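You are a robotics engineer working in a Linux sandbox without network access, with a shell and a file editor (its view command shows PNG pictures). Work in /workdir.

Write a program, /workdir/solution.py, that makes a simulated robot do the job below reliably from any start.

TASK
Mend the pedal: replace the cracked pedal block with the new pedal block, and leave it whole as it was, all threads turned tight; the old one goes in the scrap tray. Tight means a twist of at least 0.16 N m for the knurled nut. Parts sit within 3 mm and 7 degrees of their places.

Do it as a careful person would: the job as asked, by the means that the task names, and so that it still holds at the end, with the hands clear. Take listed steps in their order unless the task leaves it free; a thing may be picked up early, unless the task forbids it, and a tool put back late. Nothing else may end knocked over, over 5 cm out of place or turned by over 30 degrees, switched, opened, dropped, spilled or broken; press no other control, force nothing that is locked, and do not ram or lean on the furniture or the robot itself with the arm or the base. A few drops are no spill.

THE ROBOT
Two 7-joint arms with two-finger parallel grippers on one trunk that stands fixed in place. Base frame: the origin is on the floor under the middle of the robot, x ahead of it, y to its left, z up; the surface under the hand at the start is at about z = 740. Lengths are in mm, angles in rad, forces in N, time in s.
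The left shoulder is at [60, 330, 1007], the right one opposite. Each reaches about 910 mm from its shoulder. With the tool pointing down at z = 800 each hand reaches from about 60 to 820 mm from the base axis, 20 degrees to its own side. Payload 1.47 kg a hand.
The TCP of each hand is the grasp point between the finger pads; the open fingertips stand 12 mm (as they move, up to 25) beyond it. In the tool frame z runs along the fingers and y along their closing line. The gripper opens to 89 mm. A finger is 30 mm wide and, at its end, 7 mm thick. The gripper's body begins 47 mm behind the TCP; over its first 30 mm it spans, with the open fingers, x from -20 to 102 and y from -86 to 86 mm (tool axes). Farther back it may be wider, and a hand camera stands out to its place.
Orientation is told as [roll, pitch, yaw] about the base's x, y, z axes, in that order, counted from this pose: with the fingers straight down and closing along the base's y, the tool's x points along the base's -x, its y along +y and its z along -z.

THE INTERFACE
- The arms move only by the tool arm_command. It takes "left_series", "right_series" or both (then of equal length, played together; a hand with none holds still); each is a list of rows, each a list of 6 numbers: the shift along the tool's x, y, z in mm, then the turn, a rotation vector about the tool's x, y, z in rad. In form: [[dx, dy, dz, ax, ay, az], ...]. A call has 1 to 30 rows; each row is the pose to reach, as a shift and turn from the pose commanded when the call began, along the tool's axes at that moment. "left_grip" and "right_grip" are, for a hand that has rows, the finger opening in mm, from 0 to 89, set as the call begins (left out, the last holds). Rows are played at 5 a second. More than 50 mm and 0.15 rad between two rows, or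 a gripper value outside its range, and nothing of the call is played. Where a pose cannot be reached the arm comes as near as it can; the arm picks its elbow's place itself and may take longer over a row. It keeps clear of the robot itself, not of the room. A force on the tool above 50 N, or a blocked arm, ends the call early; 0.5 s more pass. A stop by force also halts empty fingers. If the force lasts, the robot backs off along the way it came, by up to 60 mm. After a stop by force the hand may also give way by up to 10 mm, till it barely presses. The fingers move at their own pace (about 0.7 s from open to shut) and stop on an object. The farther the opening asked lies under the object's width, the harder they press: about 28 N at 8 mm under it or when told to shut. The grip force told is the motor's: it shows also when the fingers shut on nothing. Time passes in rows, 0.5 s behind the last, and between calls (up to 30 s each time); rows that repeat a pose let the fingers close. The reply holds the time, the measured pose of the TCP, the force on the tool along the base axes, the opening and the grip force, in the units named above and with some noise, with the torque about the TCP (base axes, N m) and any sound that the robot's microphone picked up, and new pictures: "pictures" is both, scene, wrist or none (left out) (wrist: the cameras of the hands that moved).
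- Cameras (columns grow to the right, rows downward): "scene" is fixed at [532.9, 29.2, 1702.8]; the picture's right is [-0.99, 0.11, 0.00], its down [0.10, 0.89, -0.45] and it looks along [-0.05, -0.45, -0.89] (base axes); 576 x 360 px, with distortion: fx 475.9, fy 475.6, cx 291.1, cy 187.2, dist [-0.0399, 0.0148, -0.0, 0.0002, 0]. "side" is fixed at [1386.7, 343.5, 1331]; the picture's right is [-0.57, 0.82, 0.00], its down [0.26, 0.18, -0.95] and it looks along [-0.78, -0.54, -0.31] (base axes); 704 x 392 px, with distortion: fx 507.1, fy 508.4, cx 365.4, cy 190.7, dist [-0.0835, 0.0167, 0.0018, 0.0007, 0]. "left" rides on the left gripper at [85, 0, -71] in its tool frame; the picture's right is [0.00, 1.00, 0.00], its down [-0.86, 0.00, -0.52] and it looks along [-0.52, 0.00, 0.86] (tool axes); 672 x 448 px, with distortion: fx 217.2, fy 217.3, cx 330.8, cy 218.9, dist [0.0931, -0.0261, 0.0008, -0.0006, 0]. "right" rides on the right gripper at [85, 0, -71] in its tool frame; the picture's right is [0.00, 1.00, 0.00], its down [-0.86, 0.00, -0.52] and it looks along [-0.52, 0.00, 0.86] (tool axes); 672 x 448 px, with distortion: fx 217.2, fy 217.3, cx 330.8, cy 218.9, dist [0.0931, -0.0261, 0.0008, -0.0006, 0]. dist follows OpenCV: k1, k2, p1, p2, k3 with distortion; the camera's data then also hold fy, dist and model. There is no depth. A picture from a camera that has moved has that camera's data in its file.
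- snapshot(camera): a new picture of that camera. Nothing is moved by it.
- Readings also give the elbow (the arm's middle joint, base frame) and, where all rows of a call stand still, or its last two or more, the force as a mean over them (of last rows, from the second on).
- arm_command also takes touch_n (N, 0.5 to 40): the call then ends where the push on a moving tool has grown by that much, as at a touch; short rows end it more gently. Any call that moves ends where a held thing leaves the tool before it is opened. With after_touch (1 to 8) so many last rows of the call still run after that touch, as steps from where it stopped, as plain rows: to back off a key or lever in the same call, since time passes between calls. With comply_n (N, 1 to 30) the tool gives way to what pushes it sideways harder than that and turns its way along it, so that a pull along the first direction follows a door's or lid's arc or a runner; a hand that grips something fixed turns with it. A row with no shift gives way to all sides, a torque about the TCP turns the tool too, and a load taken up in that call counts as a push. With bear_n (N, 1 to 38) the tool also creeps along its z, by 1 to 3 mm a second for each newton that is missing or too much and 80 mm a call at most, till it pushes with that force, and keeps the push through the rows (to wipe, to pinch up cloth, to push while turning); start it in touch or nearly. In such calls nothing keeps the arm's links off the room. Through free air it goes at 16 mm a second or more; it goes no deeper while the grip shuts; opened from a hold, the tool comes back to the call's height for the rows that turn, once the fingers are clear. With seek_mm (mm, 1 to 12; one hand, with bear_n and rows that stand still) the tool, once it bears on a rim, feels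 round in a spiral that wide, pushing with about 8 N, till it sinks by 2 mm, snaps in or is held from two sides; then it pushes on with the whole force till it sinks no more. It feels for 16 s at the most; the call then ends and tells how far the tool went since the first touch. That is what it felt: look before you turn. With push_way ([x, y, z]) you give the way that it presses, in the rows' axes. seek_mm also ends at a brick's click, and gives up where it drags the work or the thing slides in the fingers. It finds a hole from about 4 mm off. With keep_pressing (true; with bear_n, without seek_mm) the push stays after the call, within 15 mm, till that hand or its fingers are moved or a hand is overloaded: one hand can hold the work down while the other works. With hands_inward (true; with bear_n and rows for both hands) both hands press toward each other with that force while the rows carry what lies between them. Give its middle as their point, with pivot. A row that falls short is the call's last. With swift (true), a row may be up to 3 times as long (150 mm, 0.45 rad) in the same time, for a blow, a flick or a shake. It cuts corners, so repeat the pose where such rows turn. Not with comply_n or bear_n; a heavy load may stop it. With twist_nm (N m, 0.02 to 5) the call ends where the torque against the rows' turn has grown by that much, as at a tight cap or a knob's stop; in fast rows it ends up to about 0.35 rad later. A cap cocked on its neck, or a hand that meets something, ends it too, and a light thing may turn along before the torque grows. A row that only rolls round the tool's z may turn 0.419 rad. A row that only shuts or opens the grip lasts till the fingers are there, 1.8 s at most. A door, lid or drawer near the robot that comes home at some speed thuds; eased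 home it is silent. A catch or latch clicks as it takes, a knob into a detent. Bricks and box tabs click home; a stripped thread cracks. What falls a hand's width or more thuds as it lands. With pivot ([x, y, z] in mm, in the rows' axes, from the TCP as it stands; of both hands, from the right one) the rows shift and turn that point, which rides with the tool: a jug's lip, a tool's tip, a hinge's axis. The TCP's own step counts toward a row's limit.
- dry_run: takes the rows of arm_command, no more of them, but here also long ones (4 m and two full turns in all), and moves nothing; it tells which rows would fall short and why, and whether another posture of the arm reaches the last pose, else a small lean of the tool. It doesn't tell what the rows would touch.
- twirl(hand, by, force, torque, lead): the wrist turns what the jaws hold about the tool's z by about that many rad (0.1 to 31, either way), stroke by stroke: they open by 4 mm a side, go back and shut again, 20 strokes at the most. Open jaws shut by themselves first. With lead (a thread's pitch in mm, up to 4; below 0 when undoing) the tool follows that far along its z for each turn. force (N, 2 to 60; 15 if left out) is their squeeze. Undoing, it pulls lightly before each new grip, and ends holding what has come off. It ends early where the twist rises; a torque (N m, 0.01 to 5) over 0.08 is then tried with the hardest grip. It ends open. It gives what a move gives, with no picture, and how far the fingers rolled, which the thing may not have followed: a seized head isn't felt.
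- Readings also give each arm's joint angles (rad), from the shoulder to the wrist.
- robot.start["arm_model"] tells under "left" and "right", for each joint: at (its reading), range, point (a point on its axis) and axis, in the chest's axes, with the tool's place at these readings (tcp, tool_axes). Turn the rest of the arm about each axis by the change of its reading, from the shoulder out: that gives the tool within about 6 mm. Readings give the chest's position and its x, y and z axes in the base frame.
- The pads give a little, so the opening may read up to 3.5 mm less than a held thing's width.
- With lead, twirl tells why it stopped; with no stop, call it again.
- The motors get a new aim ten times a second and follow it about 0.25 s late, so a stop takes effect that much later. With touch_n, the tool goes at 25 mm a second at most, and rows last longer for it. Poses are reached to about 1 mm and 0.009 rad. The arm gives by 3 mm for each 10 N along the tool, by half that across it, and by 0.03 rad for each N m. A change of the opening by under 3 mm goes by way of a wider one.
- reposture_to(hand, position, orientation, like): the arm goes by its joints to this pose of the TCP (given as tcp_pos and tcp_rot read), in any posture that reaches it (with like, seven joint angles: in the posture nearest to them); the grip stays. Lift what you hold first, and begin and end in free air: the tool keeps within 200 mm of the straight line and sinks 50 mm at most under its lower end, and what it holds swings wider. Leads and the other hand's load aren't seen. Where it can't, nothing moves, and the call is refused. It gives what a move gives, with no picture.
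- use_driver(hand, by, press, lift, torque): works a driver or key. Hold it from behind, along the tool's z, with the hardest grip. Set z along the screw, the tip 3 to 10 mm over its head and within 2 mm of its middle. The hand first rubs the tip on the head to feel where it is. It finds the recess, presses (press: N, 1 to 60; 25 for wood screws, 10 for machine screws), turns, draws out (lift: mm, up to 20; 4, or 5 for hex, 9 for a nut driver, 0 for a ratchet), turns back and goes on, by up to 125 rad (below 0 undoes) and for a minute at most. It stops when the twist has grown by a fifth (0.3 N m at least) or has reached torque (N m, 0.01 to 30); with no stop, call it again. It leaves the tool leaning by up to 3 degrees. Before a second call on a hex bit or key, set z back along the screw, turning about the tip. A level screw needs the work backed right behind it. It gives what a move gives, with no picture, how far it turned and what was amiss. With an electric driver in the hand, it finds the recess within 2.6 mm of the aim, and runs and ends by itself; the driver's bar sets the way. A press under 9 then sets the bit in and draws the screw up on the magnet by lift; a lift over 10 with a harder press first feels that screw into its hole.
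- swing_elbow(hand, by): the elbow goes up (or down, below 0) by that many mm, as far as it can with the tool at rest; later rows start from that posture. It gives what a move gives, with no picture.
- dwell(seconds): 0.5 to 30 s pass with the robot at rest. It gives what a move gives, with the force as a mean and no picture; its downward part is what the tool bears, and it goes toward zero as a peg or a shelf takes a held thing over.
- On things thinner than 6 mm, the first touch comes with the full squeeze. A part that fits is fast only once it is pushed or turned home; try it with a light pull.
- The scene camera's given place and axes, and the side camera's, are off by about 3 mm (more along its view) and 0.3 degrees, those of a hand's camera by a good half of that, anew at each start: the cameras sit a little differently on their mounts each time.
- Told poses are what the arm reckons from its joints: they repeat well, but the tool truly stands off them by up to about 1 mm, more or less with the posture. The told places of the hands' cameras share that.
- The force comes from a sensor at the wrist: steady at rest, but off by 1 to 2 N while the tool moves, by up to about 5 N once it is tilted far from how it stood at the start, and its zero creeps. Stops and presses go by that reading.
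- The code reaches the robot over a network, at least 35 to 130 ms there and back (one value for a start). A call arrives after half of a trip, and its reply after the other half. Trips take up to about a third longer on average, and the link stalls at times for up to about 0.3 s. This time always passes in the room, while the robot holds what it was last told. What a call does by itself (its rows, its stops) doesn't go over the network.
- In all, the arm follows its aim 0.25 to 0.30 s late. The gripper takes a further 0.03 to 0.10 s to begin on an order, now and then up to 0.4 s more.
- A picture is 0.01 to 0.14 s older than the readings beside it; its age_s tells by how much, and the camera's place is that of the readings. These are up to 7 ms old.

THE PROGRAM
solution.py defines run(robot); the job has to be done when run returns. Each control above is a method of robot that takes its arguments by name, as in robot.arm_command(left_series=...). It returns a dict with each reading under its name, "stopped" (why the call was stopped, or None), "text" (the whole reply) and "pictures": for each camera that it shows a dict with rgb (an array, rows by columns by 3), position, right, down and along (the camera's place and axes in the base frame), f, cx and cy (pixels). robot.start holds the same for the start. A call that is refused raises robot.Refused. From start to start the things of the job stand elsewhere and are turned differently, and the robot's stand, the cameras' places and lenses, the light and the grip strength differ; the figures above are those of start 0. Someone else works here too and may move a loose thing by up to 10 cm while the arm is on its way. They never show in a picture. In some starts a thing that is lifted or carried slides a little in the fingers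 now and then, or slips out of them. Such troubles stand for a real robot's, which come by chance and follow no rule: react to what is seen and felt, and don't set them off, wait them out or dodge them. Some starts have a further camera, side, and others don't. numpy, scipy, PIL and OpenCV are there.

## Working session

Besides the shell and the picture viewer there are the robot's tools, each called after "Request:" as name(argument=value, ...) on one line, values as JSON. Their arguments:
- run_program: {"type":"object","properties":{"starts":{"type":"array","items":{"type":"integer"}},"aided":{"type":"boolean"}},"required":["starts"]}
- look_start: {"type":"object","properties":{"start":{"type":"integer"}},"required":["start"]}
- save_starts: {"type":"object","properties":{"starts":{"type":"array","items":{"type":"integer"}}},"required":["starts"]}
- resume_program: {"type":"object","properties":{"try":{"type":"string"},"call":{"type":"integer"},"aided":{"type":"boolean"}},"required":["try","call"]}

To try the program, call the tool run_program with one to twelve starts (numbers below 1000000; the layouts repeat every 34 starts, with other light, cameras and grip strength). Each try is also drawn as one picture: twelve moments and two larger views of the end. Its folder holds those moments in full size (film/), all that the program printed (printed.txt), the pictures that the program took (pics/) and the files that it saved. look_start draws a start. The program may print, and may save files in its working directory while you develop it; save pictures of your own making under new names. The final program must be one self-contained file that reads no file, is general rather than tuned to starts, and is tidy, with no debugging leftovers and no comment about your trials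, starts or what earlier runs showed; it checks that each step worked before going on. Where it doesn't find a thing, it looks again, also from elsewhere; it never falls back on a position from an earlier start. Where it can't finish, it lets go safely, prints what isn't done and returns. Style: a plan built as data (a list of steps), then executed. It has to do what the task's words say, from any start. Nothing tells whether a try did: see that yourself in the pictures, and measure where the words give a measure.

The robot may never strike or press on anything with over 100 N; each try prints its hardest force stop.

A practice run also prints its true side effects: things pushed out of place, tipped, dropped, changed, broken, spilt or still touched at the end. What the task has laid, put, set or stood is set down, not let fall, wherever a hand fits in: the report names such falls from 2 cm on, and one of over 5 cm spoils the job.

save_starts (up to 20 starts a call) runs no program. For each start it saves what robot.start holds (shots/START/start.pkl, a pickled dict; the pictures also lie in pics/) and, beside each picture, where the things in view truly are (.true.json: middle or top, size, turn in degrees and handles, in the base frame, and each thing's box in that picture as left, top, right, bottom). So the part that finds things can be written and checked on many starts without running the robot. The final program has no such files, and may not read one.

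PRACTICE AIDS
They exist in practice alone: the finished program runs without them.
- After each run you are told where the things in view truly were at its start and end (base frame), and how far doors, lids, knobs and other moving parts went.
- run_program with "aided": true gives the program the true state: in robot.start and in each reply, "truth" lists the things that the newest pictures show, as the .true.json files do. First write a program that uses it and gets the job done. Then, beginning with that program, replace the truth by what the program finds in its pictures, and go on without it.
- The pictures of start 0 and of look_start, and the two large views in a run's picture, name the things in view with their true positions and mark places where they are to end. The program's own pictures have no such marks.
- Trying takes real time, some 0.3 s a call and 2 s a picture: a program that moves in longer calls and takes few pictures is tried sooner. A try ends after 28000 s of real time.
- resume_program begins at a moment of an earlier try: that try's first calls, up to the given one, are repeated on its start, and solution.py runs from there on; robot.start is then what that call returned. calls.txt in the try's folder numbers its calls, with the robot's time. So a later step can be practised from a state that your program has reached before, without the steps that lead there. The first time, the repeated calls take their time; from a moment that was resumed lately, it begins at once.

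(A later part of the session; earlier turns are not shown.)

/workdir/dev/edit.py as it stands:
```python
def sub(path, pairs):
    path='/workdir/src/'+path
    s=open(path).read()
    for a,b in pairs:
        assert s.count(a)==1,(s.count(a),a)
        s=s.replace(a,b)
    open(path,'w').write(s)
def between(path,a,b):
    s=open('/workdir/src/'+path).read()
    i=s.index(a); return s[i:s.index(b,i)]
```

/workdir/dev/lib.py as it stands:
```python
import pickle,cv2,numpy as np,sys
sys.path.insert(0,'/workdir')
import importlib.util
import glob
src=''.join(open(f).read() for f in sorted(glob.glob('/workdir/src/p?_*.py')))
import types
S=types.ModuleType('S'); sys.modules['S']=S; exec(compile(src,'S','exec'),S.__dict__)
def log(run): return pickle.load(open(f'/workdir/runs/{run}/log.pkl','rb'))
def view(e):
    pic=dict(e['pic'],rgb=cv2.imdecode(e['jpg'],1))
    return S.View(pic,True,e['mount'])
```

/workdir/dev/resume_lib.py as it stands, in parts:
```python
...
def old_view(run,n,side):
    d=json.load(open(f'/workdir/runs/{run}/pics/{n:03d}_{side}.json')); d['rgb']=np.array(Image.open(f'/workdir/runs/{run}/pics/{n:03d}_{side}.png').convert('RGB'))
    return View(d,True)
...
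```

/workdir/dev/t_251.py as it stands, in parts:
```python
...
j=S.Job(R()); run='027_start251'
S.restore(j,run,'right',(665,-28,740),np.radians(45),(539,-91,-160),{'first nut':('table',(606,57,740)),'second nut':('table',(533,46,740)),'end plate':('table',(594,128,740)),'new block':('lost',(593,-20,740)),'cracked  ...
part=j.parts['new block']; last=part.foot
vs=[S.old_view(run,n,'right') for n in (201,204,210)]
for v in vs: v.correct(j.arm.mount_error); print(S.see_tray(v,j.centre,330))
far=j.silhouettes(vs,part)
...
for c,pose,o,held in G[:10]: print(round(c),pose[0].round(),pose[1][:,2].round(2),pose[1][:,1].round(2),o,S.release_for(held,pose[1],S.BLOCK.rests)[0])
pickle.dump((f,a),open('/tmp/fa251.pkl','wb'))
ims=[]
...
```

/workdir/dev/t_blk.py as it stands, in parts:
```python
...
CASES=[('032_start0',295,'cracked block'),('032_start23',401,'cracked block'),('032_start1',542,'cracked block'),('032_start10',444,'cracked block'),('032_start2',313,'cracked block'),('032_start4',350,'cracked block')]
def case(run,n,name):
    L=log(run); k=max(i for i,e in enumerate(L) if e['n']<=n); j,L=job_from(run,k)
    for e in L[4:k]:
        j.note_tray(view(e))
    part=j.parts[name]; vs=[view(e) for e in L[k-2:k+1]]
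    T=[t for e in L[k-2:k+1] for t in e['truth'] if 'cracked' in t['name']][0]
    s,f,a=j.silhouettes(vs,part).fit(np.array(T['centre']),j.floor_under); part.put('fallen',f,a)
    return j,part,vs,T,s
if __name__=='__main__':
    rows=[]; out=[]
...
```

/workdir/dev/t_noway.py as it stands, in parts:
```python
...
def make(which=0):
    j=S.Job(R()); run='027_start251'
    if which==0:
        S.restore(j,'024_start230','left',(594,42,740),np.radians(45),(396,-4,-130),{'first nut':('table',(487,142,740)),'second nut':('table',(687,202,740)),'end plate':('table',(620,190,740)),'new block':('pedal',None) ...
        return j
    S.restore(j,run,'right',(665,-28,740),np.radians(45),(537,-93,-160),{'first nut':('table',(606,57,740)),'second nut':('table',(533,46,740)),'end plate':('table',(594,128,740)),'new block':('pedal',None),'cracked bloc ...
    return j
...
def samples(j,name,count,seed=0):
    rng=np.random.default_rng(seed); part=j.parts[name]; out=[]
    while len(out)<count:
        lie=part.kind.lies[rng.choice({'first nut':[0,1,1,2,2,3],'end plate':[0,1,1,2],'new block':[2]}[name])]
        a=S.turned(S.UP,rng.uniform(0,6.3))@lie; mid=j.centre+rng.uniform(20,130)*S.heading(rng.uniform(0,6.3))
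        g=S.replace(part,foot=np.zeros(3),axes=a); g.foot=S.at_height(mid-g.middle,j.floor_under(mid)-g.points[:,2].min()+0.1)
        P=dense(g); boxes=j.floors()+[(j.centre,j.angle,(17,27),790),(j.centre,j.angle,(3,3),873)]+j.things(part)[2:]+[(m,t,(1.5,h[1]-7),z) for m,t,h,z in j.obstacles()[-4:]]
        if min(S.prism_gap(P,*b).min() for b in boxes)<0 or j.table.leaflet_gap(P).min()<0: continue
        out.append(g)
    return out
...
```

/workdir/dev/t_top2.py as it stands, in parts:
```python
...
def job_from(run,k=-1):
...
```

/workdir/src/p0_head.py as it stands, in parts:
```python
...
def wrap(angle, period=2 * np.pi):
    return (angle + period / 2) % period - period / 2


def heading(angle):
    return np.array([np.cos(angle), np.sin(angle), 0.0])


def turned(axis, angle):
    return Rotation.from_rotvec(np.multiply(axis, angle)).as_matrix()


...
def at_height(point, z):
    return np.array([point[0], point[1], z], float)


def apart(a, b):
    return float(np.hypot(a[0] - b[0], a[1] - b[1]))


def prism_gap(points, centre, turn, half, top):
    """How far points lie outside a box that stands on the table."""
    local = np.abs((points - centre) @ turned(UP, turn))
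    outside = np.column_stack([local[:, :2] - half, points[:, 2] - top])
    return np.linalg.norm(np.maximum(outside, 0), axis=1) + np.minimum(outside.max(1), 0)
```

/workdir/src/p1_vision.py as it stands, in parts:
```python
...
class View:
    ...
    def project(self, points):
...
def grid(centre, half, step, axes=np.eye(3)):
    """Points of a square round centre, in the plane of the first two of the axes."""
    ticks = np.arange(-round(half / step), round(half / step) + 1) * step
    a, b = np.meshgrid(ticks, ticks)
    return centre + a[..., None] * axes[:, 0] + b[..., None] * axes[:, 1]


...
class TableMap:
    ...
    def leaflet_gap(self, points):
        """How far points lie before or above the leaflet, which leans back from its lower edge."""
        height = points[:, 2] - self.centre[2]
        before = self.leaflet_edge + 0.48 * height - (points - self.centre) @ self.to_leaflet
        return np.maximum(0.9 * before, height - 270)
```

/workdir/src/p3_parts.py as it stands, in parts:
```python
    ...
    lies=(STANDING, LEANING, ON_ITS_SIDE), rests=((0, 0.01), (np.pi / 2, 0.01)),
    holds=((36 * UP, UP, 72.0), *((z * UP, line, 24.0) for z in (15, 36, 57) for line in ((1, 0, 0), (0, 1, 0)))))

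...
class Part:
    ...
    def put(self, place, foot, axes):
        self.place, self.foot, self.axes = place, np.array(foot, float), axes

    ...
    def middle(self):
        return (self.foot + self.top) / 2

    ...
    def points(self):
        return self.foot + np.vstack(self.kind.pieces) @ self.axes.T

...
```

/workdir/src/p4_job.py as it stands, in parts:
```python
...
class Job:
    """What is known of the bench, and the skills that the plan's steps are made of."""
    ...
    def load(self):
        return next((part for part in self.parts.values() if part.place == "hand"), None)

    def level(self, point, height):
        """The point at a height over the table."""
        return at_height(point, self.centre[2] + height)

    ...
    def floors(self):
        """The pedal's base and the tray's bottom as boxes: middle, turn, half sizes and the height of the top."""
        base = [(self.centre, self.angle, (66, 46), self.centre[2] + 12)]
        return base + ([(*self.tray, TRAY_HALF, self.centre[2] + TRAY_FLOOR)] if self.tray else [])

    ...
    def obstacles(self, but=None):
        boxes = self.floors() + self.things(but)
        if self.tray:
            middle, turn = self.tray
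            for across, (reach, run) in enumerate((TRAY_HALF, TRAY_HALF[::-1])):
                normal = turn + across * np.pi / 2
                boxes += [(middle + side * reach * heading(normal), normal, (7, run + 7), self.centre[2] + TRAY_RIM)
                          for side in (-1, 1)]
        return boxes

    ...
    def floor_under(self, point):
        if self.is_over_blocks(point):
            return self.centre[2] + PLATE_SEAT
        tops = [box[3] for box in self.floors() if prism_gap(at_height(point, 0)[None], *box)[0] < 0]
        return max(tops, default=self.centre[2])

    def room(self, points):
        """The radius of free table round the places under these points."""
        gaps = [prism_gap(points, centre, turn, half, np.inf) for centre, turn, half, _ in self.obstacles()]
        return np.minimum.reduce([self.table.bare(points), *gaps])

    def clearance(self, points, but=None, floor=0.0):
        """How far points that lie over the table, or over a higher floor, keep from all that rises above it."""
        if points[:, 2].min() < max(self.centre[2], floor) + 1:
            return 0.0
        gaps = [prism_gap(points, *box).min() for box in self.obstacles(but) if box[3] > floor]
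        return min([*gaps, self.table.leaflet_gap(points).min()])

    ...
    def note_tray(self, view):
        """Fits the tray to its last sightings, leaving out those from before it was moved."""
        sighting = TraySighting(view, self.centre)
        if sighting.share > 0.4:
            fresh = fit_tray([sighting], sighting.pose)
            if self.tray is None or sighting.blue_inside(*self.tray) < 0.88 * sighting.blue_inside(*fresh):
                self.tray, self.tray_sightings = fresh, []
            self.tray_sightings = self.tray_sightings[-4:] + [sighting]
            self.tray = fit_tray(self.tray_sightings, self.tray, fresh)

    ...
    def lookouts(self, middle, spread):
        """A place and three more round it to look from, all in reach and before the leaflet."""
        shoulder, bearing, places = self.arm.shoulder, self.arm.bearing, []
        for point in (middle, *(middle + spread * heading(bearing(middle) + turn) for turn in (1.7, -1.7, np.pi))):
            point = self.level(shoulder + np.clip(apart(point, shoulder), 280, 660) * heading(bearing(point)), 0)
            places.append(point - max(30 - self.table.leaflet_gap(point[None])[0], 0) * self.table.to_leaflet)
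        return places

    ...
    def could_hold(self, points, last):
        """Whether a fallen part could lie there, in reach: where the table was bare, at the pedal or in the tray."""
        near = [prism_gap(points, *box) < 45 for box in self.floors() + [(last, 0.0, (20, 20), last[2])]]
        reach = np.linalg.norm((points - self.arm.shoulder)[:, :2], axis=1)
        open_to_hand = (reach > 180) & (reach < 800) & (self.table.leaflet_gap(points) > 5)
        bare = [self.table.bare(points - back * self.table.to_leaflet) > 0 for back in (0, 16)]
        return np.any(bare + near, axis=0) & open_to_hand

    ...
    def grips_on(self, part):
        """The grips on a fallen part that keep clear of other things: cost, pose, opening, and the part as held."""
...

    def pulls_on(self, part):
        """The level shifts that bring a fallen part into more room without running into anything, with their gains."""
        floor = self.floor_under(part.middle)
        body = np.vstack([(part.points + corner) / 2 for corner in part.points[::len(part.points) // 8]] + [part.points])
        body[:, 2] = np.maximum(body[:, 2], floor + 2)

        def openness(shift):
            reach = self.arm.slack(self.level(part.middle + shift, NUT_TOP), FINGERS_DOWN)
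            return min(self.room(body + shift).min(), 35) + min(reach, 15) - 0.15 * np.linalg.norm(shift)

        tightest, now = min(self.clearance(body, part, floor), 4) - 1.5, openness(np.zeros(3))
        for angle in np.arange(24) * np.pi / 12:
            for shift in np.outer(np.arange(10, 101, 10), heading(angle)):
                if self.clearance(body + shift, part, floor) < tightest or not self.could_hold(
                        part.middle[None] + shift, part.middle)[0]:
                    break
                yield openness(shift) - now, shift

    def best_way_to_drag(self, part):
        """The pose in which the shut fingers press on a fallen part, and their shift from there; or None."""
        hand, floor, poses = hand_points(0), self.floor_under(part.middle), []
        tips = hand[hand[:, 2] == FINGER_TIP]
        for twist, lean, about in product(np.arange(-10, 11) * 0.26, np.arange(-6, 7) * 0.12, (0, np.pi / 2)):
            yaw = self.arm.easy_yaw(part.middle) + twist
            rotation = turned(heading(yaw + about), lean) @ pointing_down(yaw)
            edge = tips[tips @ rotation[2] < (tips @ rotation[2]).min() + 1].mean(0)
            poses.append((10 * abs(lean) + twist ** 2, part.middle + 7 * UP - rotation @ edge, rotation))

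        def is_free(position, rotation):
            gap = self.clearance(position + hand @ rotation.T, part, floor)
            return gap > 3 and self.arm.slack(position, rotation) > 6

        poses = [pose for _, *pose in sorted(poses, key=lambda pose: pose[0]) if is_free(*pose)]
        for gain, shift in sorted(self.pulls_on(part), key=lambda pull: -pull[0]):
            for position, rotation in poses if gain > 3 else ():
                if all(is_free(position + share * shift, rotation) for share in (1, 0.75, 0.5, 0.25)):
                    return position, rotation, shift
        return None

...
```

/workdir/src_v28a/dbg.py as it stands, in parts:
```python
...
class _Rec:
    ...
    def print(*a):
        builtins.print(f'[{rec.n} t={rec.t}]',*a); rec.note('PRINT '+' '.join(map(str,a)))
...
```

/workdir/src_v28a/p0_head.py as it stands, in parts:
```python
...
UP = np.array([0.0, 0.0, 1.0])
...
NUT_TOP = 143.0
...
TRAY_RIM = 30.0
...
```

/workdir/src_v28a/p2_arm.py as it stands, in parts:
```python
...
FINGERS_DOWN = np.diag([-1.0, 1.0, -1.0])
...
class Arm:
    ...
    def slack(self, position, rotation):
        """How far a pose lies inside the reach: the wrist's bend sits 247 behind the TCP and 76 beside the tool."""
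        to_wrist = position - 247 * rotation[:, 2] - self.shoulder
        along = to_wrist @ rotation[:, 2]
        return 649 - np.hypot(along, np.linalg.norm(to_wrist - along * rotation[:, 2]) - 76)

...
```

```bash
cd /workdir/dev && cat > t_tray8.py <<'E'
from lib import *
import glob,json,os
exec(open('/workdir/dev/resume_lib.py').read(),S.__dict__)
for d in sorted(glob.glob('/workdir/runs/02[23467]_*'))[int(sys.argv[1])::2]:
    run=d.split('/')[-1]; lay=int(run.split('start')[1])%34
    class R:
        start=pickle.load(open(f'/workdir/shots/{lay}/start.pkl','rb')); Refused=Exception
    T=[t for f in glob.glob(f'/workdir/shots/{lay}/**/*.true.json',recursive=True) for t in (lambda x: x if isinstance(x,list) else x['things'])(json.load(open(f)))]
    tr=[t for t in T if 'tray' in t['name'] and 'centre' in t][0]; pl=[t for t in T if 'end plate' in t['name'] and 'centre' in t][0]
    j=S.Job(R()); j.centre=S.at_height(pl['centre'],740); out=[]
    pics=sorted(f[:-4].split('_') for f in os.listdir(d+'/pics') if f.endswith(('left.png','right.png')) and not f.startswith('000'))[:26]
    for n,side in pics:
        j.note_tray(S.old_view(run,int(n),side))
        out.append('-' if not j.tray else f"{S.apart(j.tray[0],tr['centre']):.0f}"+('*' if len(j.tray_sightings)==1 else '')+('T' if abs(S.wrap(j.tray[1]-np.radians(tr['yaw']),np.pi))>0.06 else ''))
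    print(run,' '.join(out),flush=True)
E
(OMP_NUM_THREADS=1 python t_tray8.py 0 > /tmp/a.txt 2>&1 & OMP_NUM_THREADS=1 python t_tray8.py 1 > /tmp/b.txt 2>&1; wait); sort /tmp/a.txt /tmp/b.txt
```

```text
022_start204 3* 3 3 3 2 2 2 2 2 2 2 2 2 2 2 2 4 3 3 3 3 3 3 3 3 3
022_start205 1* 1 1 0 1 1 1 1 1 1 1 1 1 1 2 2 2 2 2 2 2 2 2
022_start206 4* 4* 2 2 1 1 1 1 1 0 1 1 1 1 1 1 1 1 1 1 1 1 1 1
022_start207 2* 2* 2 1 1 2 2 3 2 2 2 3 3 3 3 3 3 5 5 4 3 3 3
022_start208 2* 2* 2 2 2 2 2 2 2 2 2 3 3 3 3 3 4 4 4 4 4 4 3 4 4 3
022_start209 5* 5* 5 5 3 3 2 1 1 1 2 2 2 1 1 1 1 1 1 1 2 2 2
022_start210 3* 3* 5 5 5 6 6 5 5 3 3 3 3 2 2 3 5 7 7 7 7 9 8 8 8 8
022_start211 2* 2* 3 2 2 2 3 2 3 2 1 1 1 2 2 3 5 5 4 4 4 4 4 4 4 4
022_start212 3* 3* 3 1 2 2 2 3 4 4 3 3 3 3 3 3 4 3 3 3 4 4 3
022_start213 3* 3* 2 1 1 1 1 1 2 2 2 2 2 2 2 2 2 2 2 2 2 2 2 2 2 2
022_start214 3* 3* 3 2 2 2 3 2 2 2 1 1 1 1 2 2 2 4 4 4 4 4 4
022_start215 2* 2* 4 3 3 3 3 4 4 5 5 5 5 5 5 4 4 4 4 4 3 2 3 3 5 5
023_start216 3* 2 2 2 2 2 2 2 3 2 3 2 2 1 1 1 3 4 4 4 4 4 4 4 4 4
023_start217 2* 2 2 1 1 2 1 1 1 1 1 1 1 1 2 1 1 1 0 0 1 0 0 0 0 0
023_start218 3* 3* 2 2 2 2 1 1 1 1 1 1 1 1 1 2 2 2 2 2 2 2 2 2 1 1
023_start219 5* 5* 5 5 4 4 4 2 2 2 2 2 2 1 1 1 1 2 2 2 2 2 8 8 8 6
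023_start220 2* 2* 1 1 0 0 0 0 1 1 1 1 1 1 1 1 1 1 1 0 0 0 1
023_start221 3* 3* 5 4 4 4 5 5 4 4 4 3 3 3 3 3 5 5 5 5 5 5 5
023_start222 2* 2* 1 1 0 1 1 2 2 2 2 2 2 2 2 2 2 2 2 2 2 2 1
023_start223 3* 3* 5 4 2 2 2 2 2 2 2 2 2 2 2 2 2 2 2 2 2 2 2 2 2 2
023_start224 2* 2* 3 2 2 2 2 2 2 2 2 3 3 3 3 4 4 4 4 4 4 3 2 2 2
023_start225 3* 3* 4 2 3 3 3 2 2 3 2 2 1 1 1 1 2 2 2 0 1 1 3
023_start226 1* 1* 2 4 3 4 4 4 5 5 5 5 5 5 8 8 8 8 8 9 9 9 9 11 11 10
023_start227 - 3* 3* 2 1 1 2 1 1 1 2 2 2 2 2 1 1 0 0 0 0 0 0 0 0 1
024_start223 4* 4* 4 4 3 3 2 2 2 2 2 2 2 2 2 2 2 2 2 3 3 2 2
024_start228 3* 3* 2 2 3 2 2 2 2 2 1 1 1 1 1 1 2 1 1 1 2 2 2 2 2 2
024_start229 3* 3* 5 4 3 3 4 2 2 2 2 3 3 3 3 2 2 2 2 2 2 2 2 2 2 2
024_start230 1* 1* 2 1 1 1 1 1 2 2 2 1 1 1 1 1 1 2 2 2 2 2 1 1 1 1
024_start231 3* 3* 2 2 2 2 2 1 1 1 1 2 2 2 2 2 1 1 1 1 1 5 5 5 6 1
024_start232 4* 4* 6 5 4 5 5 5 4 4 5 5 5 3 2 1 1 1 2 2 2 2 2 4 8 8
024_start233 2* 2* 2 1 1 1 1 1 1 2 2 2 2 2 2 2 2 2 2 3 3 2 2
024_start234 1* 1* 1 1 0 1 0 0 0 1 1 1 1 1 0 1 1 1 1 0 0 1 0 1 1 1
024_start235 4* 4* 3 3 2 2 2 2 2 2 3 3 3 2 2 1 1 1 1 1 2 2 2 2 2 3
024_start236 3* 3* 3 4 4 4 4 3 3 3 2 2 2 3 3 3 3 3 3 4 5 5 4
024_start237 2* 2* 2 2 2 2 2 1 1 2 2 2 2 2 2 2 2 2 2 3 3 3 1
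024_start238 2* 2 1 1 2 2 3 3 2 2 2 2 2 2 2 2 2 2 2 2 2 2 1
026_start229 4* 4* 5 4 4 3 4 3 3 3 2 2 2 2 2 2 2 3 3 3 4 4 4 3 4 4
026_start239 - 3* 2 1 0 1 1 1 1 1 1 1 1 1 1 1 1 1 1 1 1 1 1 1 1 1
026_start240 3* 3* 3 2 2 3 3 3 3 3 3 3 3 3 3 3 3 5 5 4 5 5 5
026_start241 4* 4* 3 4 4 4 4 4 5 5 5 5 5 4 4 3 3 3 3 3 5 7 7 11 11 11
026_start242 1* 1* 1 1 1 2 2 2 2 2 2 2 2 2 2 2 3 3 3 4 4 4 4 4 8 8
026_start243 4* 4* 3 3 3 4 3 3 3 2 3 3 3 3 3 3 3 3 3 2 2 3 2 2
026_start244 5* 5* 5 4 3 3 3 3 3 4 4 4 4 3 3 3 3 2 2 1 1 1 2
026_start245 1* 1* 1 0 1 1 1 0 0 1 1 1 1 1 0 0 0 1 1 1 1 1 1 1 2 2
026_start246 5* 5* 3 3 3 4 5 4 4 4 4 4 4 4 4 4 4 4 4 4 4 5 5 5 5 5
026_start247 2* 2* 1 2 2 3 3 3 3 3 3 3 3 2 2 2 2 2 2 3 3 3 3
026_start248 7* 7* 5 4 3 3 4 3 3 3 4 4 4 3 3 3 4 4 4 4 3 3 3
026_start249 4* 4* 4 3 3 3 3 3 3 3 3 3 3 4 4 6 6 7 7 7 7 5 4 4 3 3
027_start250 1* 2 1 1 1 1 1 1 1 2 2 1 2 2 2 2 2 2 2 2 2 2 2 3 3 3
027_start251 3* 1 1 1 1 1 2 2 1 1 1 2 2 2 2 2 2 2 2 3 2 2 3 2 2 3
027_start252 5* 5* 4 4 2 2 2 2 2 3 3 3 3 2 2 2 2 2 2 2 2 2 2 1 2 1
027_start253 3* 3* 5 6 6 7 6 4 2 2 2 2 2 2 1 1 3 3 3 3 3 3 6
027_start254 1* 1* 1 1 1 1 1 1 1 1 1 1 1 1 1 1 1 0 0 0 0 0 0 0 0 0
027_start255 3* 3* 3 1 1 1 2 1 1 2 2 2 2 2 2 2 2 2 1 1 1 1 1 1 1 1
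027_start256 2* 2* 2 1 1 1 1 1 0 0 0 0 0 0 0 0 0 0 0 0 0 0 0
027_start257 1* 1* 1 1 1 1
027_start258 2* 2* 2 2 2 2 2 2 2 2 1 2 2 2 2 2 2 2 2 2 2 2 2 2 2 2
027_start259 4* 4* 4 3 3 4 4 3 3 3 4 3 3 3 3 3 3 4 4 4 4 4 3 3 3 4
027_start260 3* 3* 3 3 3 3 2 2 1 1 1 1 1 1 1 1 3 3 3 3 3 3 3
027_start261 0* 0 1 1 1 1 2 2 2 2 1 1 1 1 2 2 2 2 2 2 1 1 1 1 2 2
```

```bash
cd /workdir && cat > /tmp/e3.py <<'E'
import sys; sys.path.insert(0,'/workdir/dev')
from edit import *
sub('p4_job.py',[("self.tray_sightings = self.tray_sightings[-4:] + [sighting]","self.tray_sightings = sorted(self.tray_sightings, key=lambda old: -old.share)[:4] + [sighting]"),
('"""Fits the tray to its last sightings, leaving out those from before it was moved."""','"""Fits the tray to this sighting and the best earlier ones, unless it has been moved since."""'),
("""                boxes += [(middle + side * reach * heading(normal), normal, (7, run + 7), self.centre[2] + TRAY_RIM)
                          for side in (-1, 1)]""","""                boxes += [(middle + side * (reach - 1.5) * heading(normal), normal, (3.5, run + 2),
                           self.centre[2] + TRAY_RIM) for side in (-1, 1)]""")])
E
python /tmp/e3.py; cd dev; sed -i 's/for d in sorted(glob.glob(.\/workdir\/runs\/02\[23467\]_\*.))/for d in ["\/workdir\/runs\/"+x for x in "022_start210 023_start226 026_start241 026_start242 024_start232 023_start219 026_start249 027_start253".split()]/' t_tray8.py; (OMP_NUM_THREADS=1 python t_tray8.py 0 > /tmp/a.txt 2>&1 & OMP_NUM_THREADS=1 python t_tray8.py 1 > /tmp/b.txt 2>&1; wait); sort /tmp/a.txt /tmp/b.txt; sed -i 's/(m,t,(1.5,h\[1\]-7),z)/(m,t,(1.5,h[1]-2),z)/' t_noway.py;  python t_blk.py; python t_noway.py 150 'new block'
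```

```text
022_start210 3* 3* 5 5 5 6 6 4 4 3 3 3 3 5 7 5 6 6 6 5 6 5 6 7 7 5
023_start219 5* 5* 5 5 4 4 4 2 2 2 5 5 5 4 4 4 4 5 4 4 4 4 5 5 5 4
023_start226 1* 1* 2 4 3 4 4 3 4 4 4 4 4 5 6 6 6 6 6 6 8 8 8 8 8 7
024_start232 4* 4* 6 5 4 5 5 5 4 4 5 5 5 5 5 4 6 6 5 5 5 5 5 6 6 5
026_start241 4* 4* 3 4 4 4 4 4 4 4 4 4 4 3 3 3 5 5 5 5 5 4 4 5 4 5
026_start242 1* 1* 1 1 1 2 2 2 2 2 2 3 3 2 2 2 2 2 2 2 2 2 2 2 3 3
026_start249 4* 4* 4 3 3 3 4 3 3 3 3 3 4 5 5 5 6 6 6 6 6 4 4 5 5 5
027_start253 3* 3* 5 6 6 7 6 3 3 3 5 5 5 5 6 6 6 6 6 6 6 6 5
('032_start0', 295, 'cracked block') 1.04 [ 424. -387.  752.] 90 [422.0, -388.0, 752.0] 90 grips 0 way False
('032_start23', 401, 'cracked block') 1.47 [629. 119. 755.] 90 [629.0, 119.0, 756.0] 90 grips 308 way True
('032_start1', 542, 'cracked block') 0.79 [562.  82. 768.] 63 [565.0, 86.0, 762.0] 93 grips 0 way False
('032_start10', 444, 'cracked block') 0.75 [642. 511. 777.] 0 [631.0, 506.0, 778.0] 146 grips 0 way False
('032_start2', 313, 'cracked block') 0.74 [439. 298. 769.] 63 [443.0, 283.0, 752.0] 90 grips 0 way False
('032_start4', 350, 'cracked block') 0.76 [456.  48. 753.] 90 [458.0, 49.0, 757.0] 90 grips 198 way True
new block 28 of 150 79 s; leaflet side [ 0.1 -1.   0. ] tray [-173.  107.    0.]
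   [(55, -38, 24, 90), (-45, 0, 24, 90), (41, -20, 24, 90), (41, -9, 24, 90), (-89, 87, 12, 90), (45, 0, 24, 90), (58, -34, 24, 90), (-25, -37, 24, 90), (18, -44, 24, 90), (-15, 39, 24, 90), (-45, -8, 24, 90), (38, 6, 24, 90), (69, -63, 12, 90), (-22, 39, 24, 90), (-43, -36, 24, 90), (38, -24, 24, 90), (-25, -32, 24, 90), (-19, -42, 24, 90), (59, -34, 24, 90), (-36, -41, 24, 90), (43, -18, 24, 90), (-94, -42, 12, 90), (-39, -21, 24, 90), (-55, -27, 24, 90), (48, -22, 24, 90), (14, -40, 24, 90), (45, -10, 24, 90), (-6, 43, 24, 90)]
```

```bash
cd /workdir && cat > /tmp/e4.py <<'E'
import sys; sys.path.insert(0,'/workdir/dev')
from edit import *
sub('p3_parts.py',[("""    holds=((36 * UP, UP, 72.0), *((z * UP, line, 24.0) for z in (15, 36, 57) for line in ((1, 0, 0), (0, 1, 0)))))""",
"""    holds=((36 * UP, UP, 72.0), *((z * UP, line, 24.0) for z in (15, 36, 57) for line in ((1, 0, 0), (0, 1, 0))),
           *((36 * UP + 11 * heading(k * np.pi / 2), *way) for k in range(4)
             for way in ((UP, 72.0), (heading((k + 1) * np.pi / 2), 24.0)))))""")])
E
python /tmp/e4.py; cd dev; sed -i 's/(539,-91,-160)/(539,-91,-160)/' t_251.py; python t_251.py 2>&1 | tail -14 | cut -c1-150; sed -i 's/print(S.see_tray(v,j.centre,330))/pass/; s/v.correct(j.arm.mount_error); pass/v.correct(j.arm.mount_error)/' t_251.py;  python t_251.py | tail -14;  python t_blk.py; python t_noway.py 150 'new block'
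```

```text
Traceback (most recent call last):
  File "/workdir/dev/t_251.py", line 11, in <module>
    for v in vs: v.correct(j.arm.mount_error); print(S.see_tray(v,j.centre,330))
                                                     ^^^^^^^^^^
AttributeError: module 'S' has no attribute 'see_tray'. Did you mean: 'fit_tray'?
1.2894902229309082 [587.  12. 751.] [600. -51. 783.] [594. -19. 767.] [[ 0.09  0.98  0.18]
 [-0.44  0.2  -0.87]
 [-0.89  0.    0.45]]
0 4.575938701629639
('032_start0', 295, 'cracked block') 1.04 [ 424. -387.  752.] 90 [422.0, -388.0, 752.0] 90 grips 0 way False
('032_start23', 401, 'cracked block') 1.47 [629. 119. 755.] 90 [629.0, 119.0, 756.0] 90 grips 572 way True
('032_start1', 542, 'cracked block') 0.79 [562.  82. 768.] 63 [565.0, 86.0, 762.0] 93 grips 0 way False
('032_start10', 444, 'cracked block') 0.75 [642. 511. 777.] 0 [631.0, 506.0, 778.0] 146 grips 0 way False
('032_start2', 313, 'cracked block') 0.74 [439. 298. 769.] 63 [443.0, 283.0, 752.0] 90 grips 0 way False
('032_start4', 350, 'cracked block') 0.76 [456.  48. 753.] 90 [458.0, 49.0, 757.0] 90 grips 640 way True
new block 8 of 150 107 s; leaflet side [ 0.1 -1.   0. ] tray [-173.  107.    0.]
   [(-25, -37, 24, 90), (18, -44, 24, 90), (-45, -8, 24, 90), (-25, -32, 24, 90), (-19, -42, 24, 90), (-36, -41, 24, 90), (-39, -21, 24, 90), (14, -40, 24, 90)]
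```

```bash
cd /workdir/dev && cat > t_why.py <<'E'
from t_blk import *
def why(j,part):
    names=['base','trayfloor','clamp','pedal']+[p.name for p in j.parts.values() if p.place in('table','tray') and p is not part]+['w0','w1','w2','w3']
    rec=[]; orig=j.clearance
    def cl(points,but=None,floor=0.0):
        g=orig(points,but,floor)
        if len(points)>100:
            gs=[S.prism_gap(points,*b).min() if b[3]>floor else 99 for b in j.obstacles(but)]+[j.table.leaflet_gap(points).min()]
            rec.append((min(gs),{n:round(x,1) for n,x in zip(names+['leaf'],gs) if x<3},points[:,2].min().round()))
        return g
    j.clearance=cl; n=len(list(j.grips_on(part))); print(n,len(rec))
    for r in sorted(rec,key=lambda r:-r[0])[:6]: print('   ',r[1],r[2])
    j.clearance=orig
    Rj=S.turned(S.UP,j.angle); print(((part.foot-j.centre)@Rj).round(),((part.top-j.centre)@Rj).round(),'tray',((j.tray[0]-j.centre)@Rj).round(),np.degrees(j.tray[1]-j.angle).round(),'leaf',(j.table.to_leaflet@Rj).round(1), 'shoulder',((j.arm.shoulder-j.centre)@Rj).round())
    w=j.best_way_to_drag(part); print('drag',w and ((w[2]@Rj).round(),w[1][:,2].round(2)))
if __name__=='__main__':
    for c in CASES[0:1]+CASES[2:3]:
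        j,part,vs,T,s=case(*c); why(j,part)
    import t_noway
    j=t_noway.make(1); part=j.parts['new block']; part.put('fallen',*pickle.load(open('/tmp/fa251.pkl','rb'))); why(j,part)
E
python t_why.py; python t_251.py > /dev/null
```

```text
0 3120
    {'w1': np.float64(0.4)} 755.0
    {'w1': np.float64(0.4)} 755.0
    {'w1': np.float64(0.3)} 754.0
    {'w1': np.float64(0.3)} 754.0
    {'pedal': np.float64(0.8), 'w1': np.float64(0.3)} 753.0
    {'w1': np.float64(0.3)} 753.0
[-72.  17.  12.] [-80.  88.  12.] tray [-148.   79.    0.] 4.0 leaf [-0.1 -1.   0. ] shoulder [-440.  110.  267.]
drag None
0 3056
    {'pedal': np.float64(0.9), 'w0': np.float64(0.9), 'w3': np.float64(-0.2)} 761.0
    {'pedal': np.float64(0.9), 'w0': np.float64(0.9), 'w3': np.float64(-0.2)} 761.0
    {'pedal': np.float64(0.9), 'w0': np.float64(0.9), 'w3': np.float64(-0.2)} 761.0
    {'pedal': np.float64(0.9), 'w0': np.float64(0.9), 'w3': np.float64(-0.2)} 761.0
    {'pedal': np.float64(0.6), 'w0': np.float64(0.9), 'w3': np.float64(-0.5)} 764.0
    {'pedal': np.float64(0.6), 'w0': np.float64(0.9), 'w3': np.float64(-0.5)} 764.0
[-77.  42.  11.] [-15.  57.  43.] tray [  5. 130.   0.] 102.0 leaf [-0. -1.  0.] shoulder [-226.  580.  266.]
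drag None
0 3056
    {'w0': np.float64(-0.9), 'w2': np.float64(0.6)} 749.0
    {'w0': np.float64(-0.9), 'w2': np.float64(0.6)} 749.0
    {'w0': np.float64(-0.9), 'w2': np.float64(0.6)} 749.0
    {'w0': np.float64(-0.9), 'w2': np.float64(0.6)} 749.0
    {'w0': np.float64(-1.0), 'w2': np.float64(0.5)} 747.0
    {'w0': np.float64(-1.0), 'w2': np.float64(0.5)} 747.0
[-27.  84.  11.] [-62.  31.  43.] tray [-137.   45.    0.] -205.0 leaf [-0. -1.  0.] shoulder [-642.  213.  267.]
drag (array([30., 52.,  0.]), array([ 0.,  0., -1.]))
```

View /tmp/v.png

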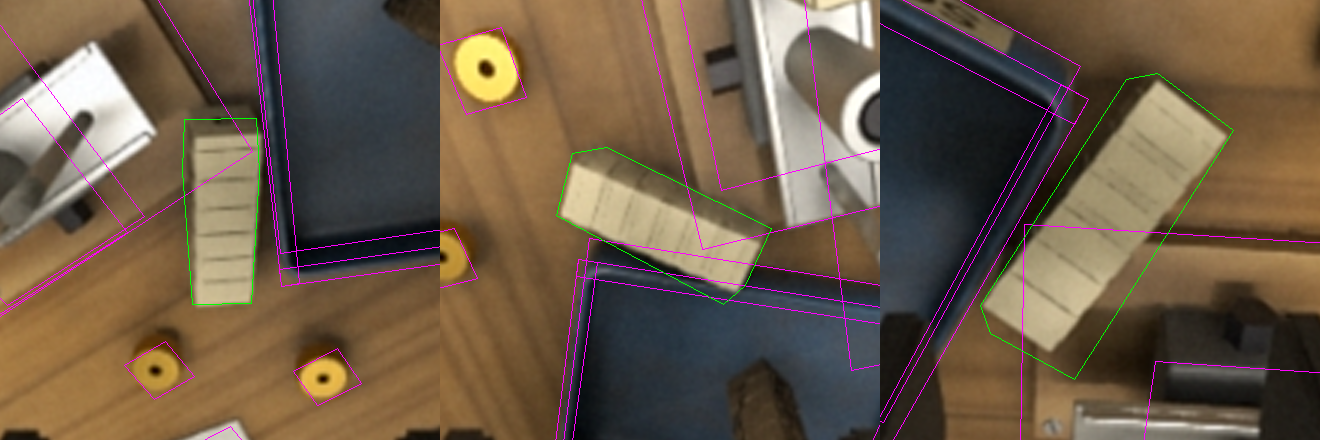

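```bash
cd /workdir/dev && python - <<'E'
import json,glob
f=glob.glob('/workdir/shots/0/**/*scene*.true.json',recursive=True)[0]
for t in json.load(open(f)): print({k:v for k,v in t.items() if k!='box'})
E
cat > t_base.py <<'E'
from t_top2 import *
from PIL import Image
ims=[]
for run in ('032_start0','032_start9','032_start23'):
    j,L=job_from(run,5); row=[]
    for v in j.views[1:4]:
        ax=S.turned(S.UP,j.angle); G=S.grid(j.level(j.centre,12),100,0.5,ax)
        im=cv2.remap(v.picture['rgb'],np.float32(v.project(G)),None,cv2.INTER_CUBIC)
        cv2.rectangle(im,(200-132,200-92),(200+132,200+92),(255,0,255),1); row.append(im)
    ims.append(np.hstack(row))
Image.fromarray(np.vstack(ims)).save('/tmp/v.png')
E
python t_base.py
```

```text
Traceback (most recent call last):
  File "<stdin>", line 3, in <module>
AttributeError: 'str' object has no attribute 'items'
```

View /tmp/v.png

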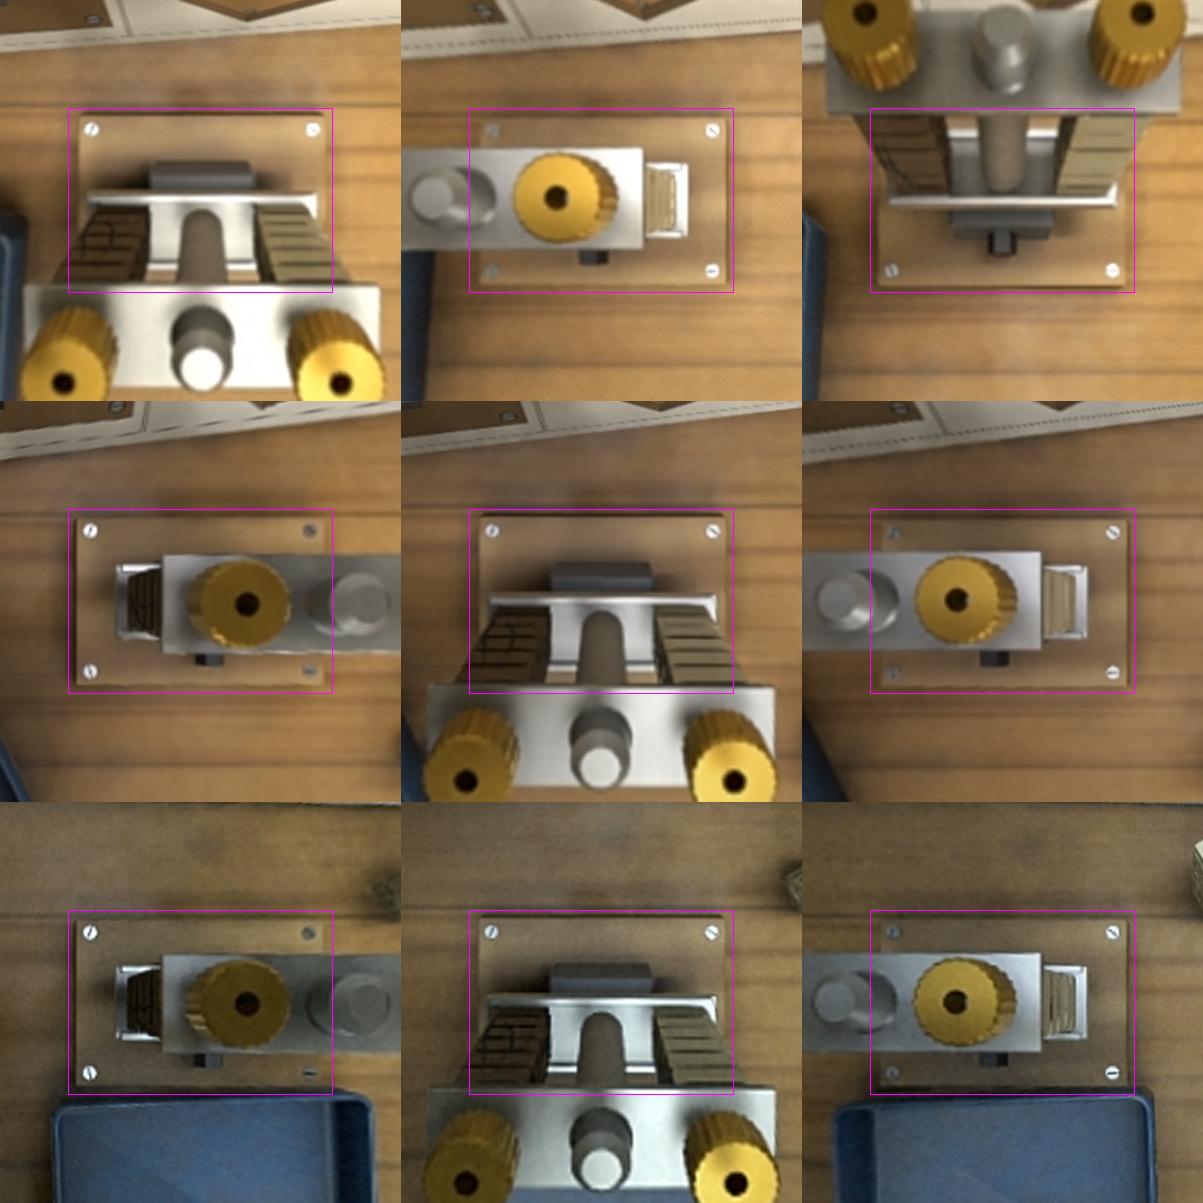

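```bash
cd /workdir && sed -i 's/(66, 46), self.centre\[2\] + 12/(63, 44), self.centre[2] + 12/' src/p4_job.py && cd dev && python t_why.py && cat > t_why2.py <<'E'
from t_blk import *
for c in CASES[0:1]+CASES[2:3]:
    j,part,vs,T,s=case(*c); Rj=S.turned(S.UP,j.angle)
    P=sorted(j.pulls_on(part),key=lambda p:-p[0]); print(len(P),[(round(g),(s@Rj).round()[:2].tolist()) for g,s in P[:12]])
E
python t_why2.py
```

```text
0 3120
    {'w1': np.float64(0.4)} 755.0
    {'w1': np.float64(0.4)} 755.0
    {'w1': np.float64(0.3)} 754.0
    {'w1': np.float64(0.3)} 754.0
    {'pedal': np.float64(0.8), 'w1': np.float64(0.3)} 753.0
    {'w1': np.float64(0.3)} 753.0
[-72.  17.  12.] [-80.  88.  12.] tray [-148.   79.    0.] 4.0 leaf [-0.1 -1.   0. ] shoulder [-440.  110.  267.]
drag None
0 3056
    {'pedal': np.float64(0.9), 'w0': np.float64(0.9), 'w3': np.float64(-0.2)} 761.0
    {'pedal': np.float64(0.9), 'w0': np.float64(0.9), 'w3': np.float64(-0.2)} 761.0
    {'pedal': np.float64(0.9), 'w0': np.float64(0.9), 'w3': np.float64(-0.2)} 761.0
    {'pedal': np.float64(0.9), 'w0': np.float64(0.9), 'w3': np.float64(-0.2)} 761.0
    {'pedal': np.float64(0.6), 'w0': np.float64(0.9), 'w3': np.float64(-0.5)} 764.0
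    {'pedal': np.float64(0.6), 'w0': np.float64(0.9), 'w3': np.float64(-0.5)} 764.0
[-77.  42.  11.] [-15.  57.  43.] tray [  5. 130.   0.] 102.0 leaf [-0. -1.  0.] shoulder [-226.  580.  266.]
drag None
0 3056
    {'w0': np.float64(-0.9), 'w2': np.float64(0.6)} 749.0
    {'w0': np.float64(-0.9), 'w2': np.float64(0.6)} 749.0
    {'w0': np.float64(-0.9), 'w2': np.float64(0.6)} 749.0
    {'w0': np.float64(-0.9), 'w2': np.float64(0.6)} 749.0
    {'w0': np.float64(-1.0), 'w2': np.float64(0.5)} 747.0
    {'w0': np.float64(-1.0), 'w2': np.float64(0.5)} 747.0
[-27.  84.  11.] [-62.  31.  43.] tray [-137.   45.    0.] -205.0 leaf [-0. -1.  0.] shoulder [-642.  213.  267.]
drag (array([30., 52.,  0.]), array([ 0.,  0., -1.]))
128 [(-1, [-0.0, -10.0]), (-1, [0.0, 40.0]), (-2, [0.0, 10.0]), (-2, [-3.0, -10.0]), (-2, [-3.0, 10.0]), (-2, [0.0, 30.0]), (-2, [-5.0, 9.0]), (-2, [0.0, 50.0]), (-3, [-0.0, -20.0]), (-3, [0.0, 20.0]), (-3, [0.0, 60.0]), (-3, [0.0, 80.0])]
49 [(0, [7.0, 7.0]), (-1, [-19.0, -5.0]), (-2, [5.0, 9.0]), (-2, [-58.0, -16.0]), (-3, [-10.0, -3.0]), (-3, [3.0, 10.0]), (-3, [-68.0, -18.0]), (-3, [-61.0, -35.0]), (-4, [-5.0, 9.0]), (-4, [-0.0, 10.0]), (-4, [-69.0, -40.0]), (-4, [-3.0, 10.0])]
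```

```bash
cd /workdir && cat > /tmp/e5.py <<'E'
import sys; sys.path.insert(0,'/workdir/dev')
from edit import *
old=between('p4_job.py','    def pulls_on(self, part):','    def best_way_to_drag')
sub('p4_job.py',[(old,'''    def pulls_on(self, part):
        """The level shifts that bring a fallen part into more room without running into anything, with their gains."""
        floor, corners = self.floor_under(part.middle), part.points
        body = np.vstack([corners, *((corners + corner) / 2 for corner in corners[::len(corners) // 8])])
        body[:, 2] = np.maximum(body[:, 2], floor + 2)

        def openness(shift):
            place = self.level(part.middle + shift, NUT_TOP)
            return (min(self.room(body + shift).min(), 35) + 0.4 * min(apart(place, self.centre), 140)
                    + min(self.arm.slack(place, FINGERS_DOWN), 15) - 0.15 * np.linalg.norm(shift))

        tightest, now = min(self.clearance(body, part, floor), 4) - 1.5, openness(np.zeros(3))
        for angle in np.arange(24) * np.pi / 12:
            for shift in np.outer(np.arange(10, 101, 10), heading(angle)):
                on_table = self.could_hold(part.middle[None] + shift, part.middle)[0]
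                if not on_table or self.clearance(body + shift, part, floor) < tightest:
                    break
                yield openness(shift) - now, shift

''')])
E
python /tmp/e5.py; cd dev; python t_why.py | grep -v "^ "; python t_why2.py; cat t_drag.py
```

```text
0 3120
[-72.  17.  12.] [-80.  88.  12.] tray [-148.   79.    0.] 4.0 leaf [-0.1 -1.   0. ] shoulder [-440.  110.  267.]
drag (array([ 0., 80.,  0.]), array([ 0.23, -0.04, -0.97]))
0 3056
[-77.  42.  11.] [-15.  57.  43.] tray [  5. 130.   0.] 102.0 leaf [-0. -1.  0.] shoulder [-226.  580.  266.]
drag (array([-97., -26.,   0.]), array([ 0.26, -0.23, -0.94]))
0 3056
[-27.  84.  11.] [-62.  31.  43.] tray [-137.   45.    0.] -205.0 leaf [-0. -1.  0.] shoulder [-642.  213.  267.]
drag (array([30., 52.,  0.]), array([ 0.,  0., -1.]))
128 [(16, [0.0, 80.0]), (15, [0.0, 90.0]), (14, [0.0, 60.0]), (14, [0.0, 100.0]), (12, [0.0, 70.0]), (12, [0.0, 50.0]), (9, [0.0, 40.0]), (6, [0.0, 30.0]), (3, [-13.0, 48.0]), (3, [-10.0, 39.0]), (3, [-8.0, 29.0]), (3, [-50.0, -87.0])]
49 [(21, [-97.0, -26.0]), (21, [-87.0, -23.0]), (19, [-77.0, -21.0]), (18, [-87.0, -50.0]), (17, [-68.0, -18.0]), (16, [-78.0, -45.0]), (15, [-69.0, -40.0]), (15, [-58.0, -16.0]), (13, [-61.0, -35.0]), (7, [-52.0, -30.0]), (5, [-48.0, -13.0]), (3, [-19.0, -5.0])]
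from t_noway import *
j=make(1); part=j.parts['new block']; f,a=pickle.load(open('/tmp/fa251.pkl','rb')); part.put('lost',f,a)
t=time.time(); w=j.best_way_to_drag(part); print(w and (w[0].round(),w[1][:,2].round(2),w[2].round()),time.time()-t)
for name in ('new block','end plate','first nut'):
    j=make(); part=j.parts[name]; bad=pickle.load(open(f'/tmp/bad_{name[-3:]}.pkl','rb'))[:30]; res=[]; t=time.time()
    for f,a in bad:
        part.put('lost',f,a); n=0; m0=((part.middle-j.centre)@S.turned(S.UP,j.angle)).round().astype(int).tolist()
        while n<3:
            w=j.best_way_to_drag(part)
            if w is None: n=-1-n; break
            n+=1; f=part.foot+w[2]; part.put('lost',f,a); part.foot[2]+=j.floor_under(part.middle)-part.points[:,2].min()
            if has_way(j,part,S.replace(part)): break
        else: n=9
        res.append((n,m0))
    print(name,round(time.time()-t),[r[0] for r in res],[r for r in res if not 0<r[0]<9])
```

```bash
cd /workdir && cat dev/resume230.py; sed -n 150,185p runs/027_start251/calls.txt | cut -c1-160; sed -n 84,96p runs/027_start257/calls.txt | cut -c1-160; cat runs/027_start257/printed.txt
```

```text
def run(robot):
    st=dict(robot.start); ref=pickle.load(open('/workdir/shots/26/start.pkl','rb'))
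    for k in ('arm_model','chest position','chest axes'): st.setdefault(k,ref[k])
    robot.start.update(st)
    job=Job(robot)
    restore(job,'024_start230','left',(594,42,740),np.radians(45),(396,-4,-130),{'first nut':('table',(487,102,740)),'second nut':('lost',(571,19,740)),'end plate':('pedal',None),'new block':('pedal',None),'cracked block':('tray',(411,-17,744))})
    attempt(job,Step('stand it up',Job.put_by,(job.parts['second nut'],)))
    print({n:(p.place,p.foot.round()) for n,p in job.parts.items()}); job.withdraw(); job.arm.look()
150 299.4 s arm_command
151 301.2 s arm_command
152 302.8 s arm_command
153 302.8 s snapshot
154 307.3 s arm_command
155 308.2 s arm_command
156 310.8 s arm_command
157 312.3 s arm_command
158 312.4 s snapshot
159 314.8 s arm_command
160 315.6 s arm_command
161 315.6 s snapshot
162 317.2 s arm_command
163 318.0 s arm_command
164 318.1 s snapshot
165 325.7 s arm_command
166 326.7 s arm_command
167 326.8 s snapshot
168 328.4 s arm_command
169 329.2 s arm_command
170 329.2 s snapshot
171 330.8 s arm_command
172 331.6 s arm_command
173 333.4 s arm_command
174 335.2 s arm_command
175 335.2 s snapshot
176 339.7 s arm_command
177 340.5 s arm_command
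178 343.2 s arm_command
179 344.0 s arm_command
180 344.0 s snapshot
181 345.6 s arm_command
182 346.4 s arm_command
183 346.5 s snapshot
184 348.1 s arm_command
185 348.9 s arm_command
84 196.2 s arm_command
85 198.0 s arm_command
86 198.8 s arm_command
87 200.4 s arm_command
88 201.4 s arm_command
89 203.0 s arm_command
90 204.5 s arm_command
91 205.5 s arm_command
92 206.8 s arm_command
93 207.6 s arm_command
94 208.9 s arm_command
95 209.9 s arm_command
96 210.7 s arm_command
take off the end plate: the end plate has left the fingers
take off the end plate: the arm was stopped: stopped in row 4 (left hand): the force on the tool changed by as much as was asked; the commanded pose now lies on the row's line, as far along as the tool got
take off the end plate: the arm was stopped: stopped in row 4 (left hand): the force on the tool changed by as much as was asked; the commanded pose now lies on the row's line, as far along as the tool got
take off the end plate: the arm was stopped: stopped in row 4 (left hand): the force on the tool changed by as much as was asked; the commanded pose now lies on the row's line, as far along as the tool got
take off the end plate: the arm was stopped: stopped in row 4 (left hand): the force on the tool changed by as much as was asked; the commanded pose now lies on the row's line, as far along as the tool got
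take off the end plate: the fingers missed the end plate
Not done: take off the end plate; take off the cracked block; put the cracked block in the scrap tray; put on the new block; put on the end plate; screw on the second nut; screw on the first nut; tighten the first nut; tighten the second nut; check the pedal; lift the hand clear
```

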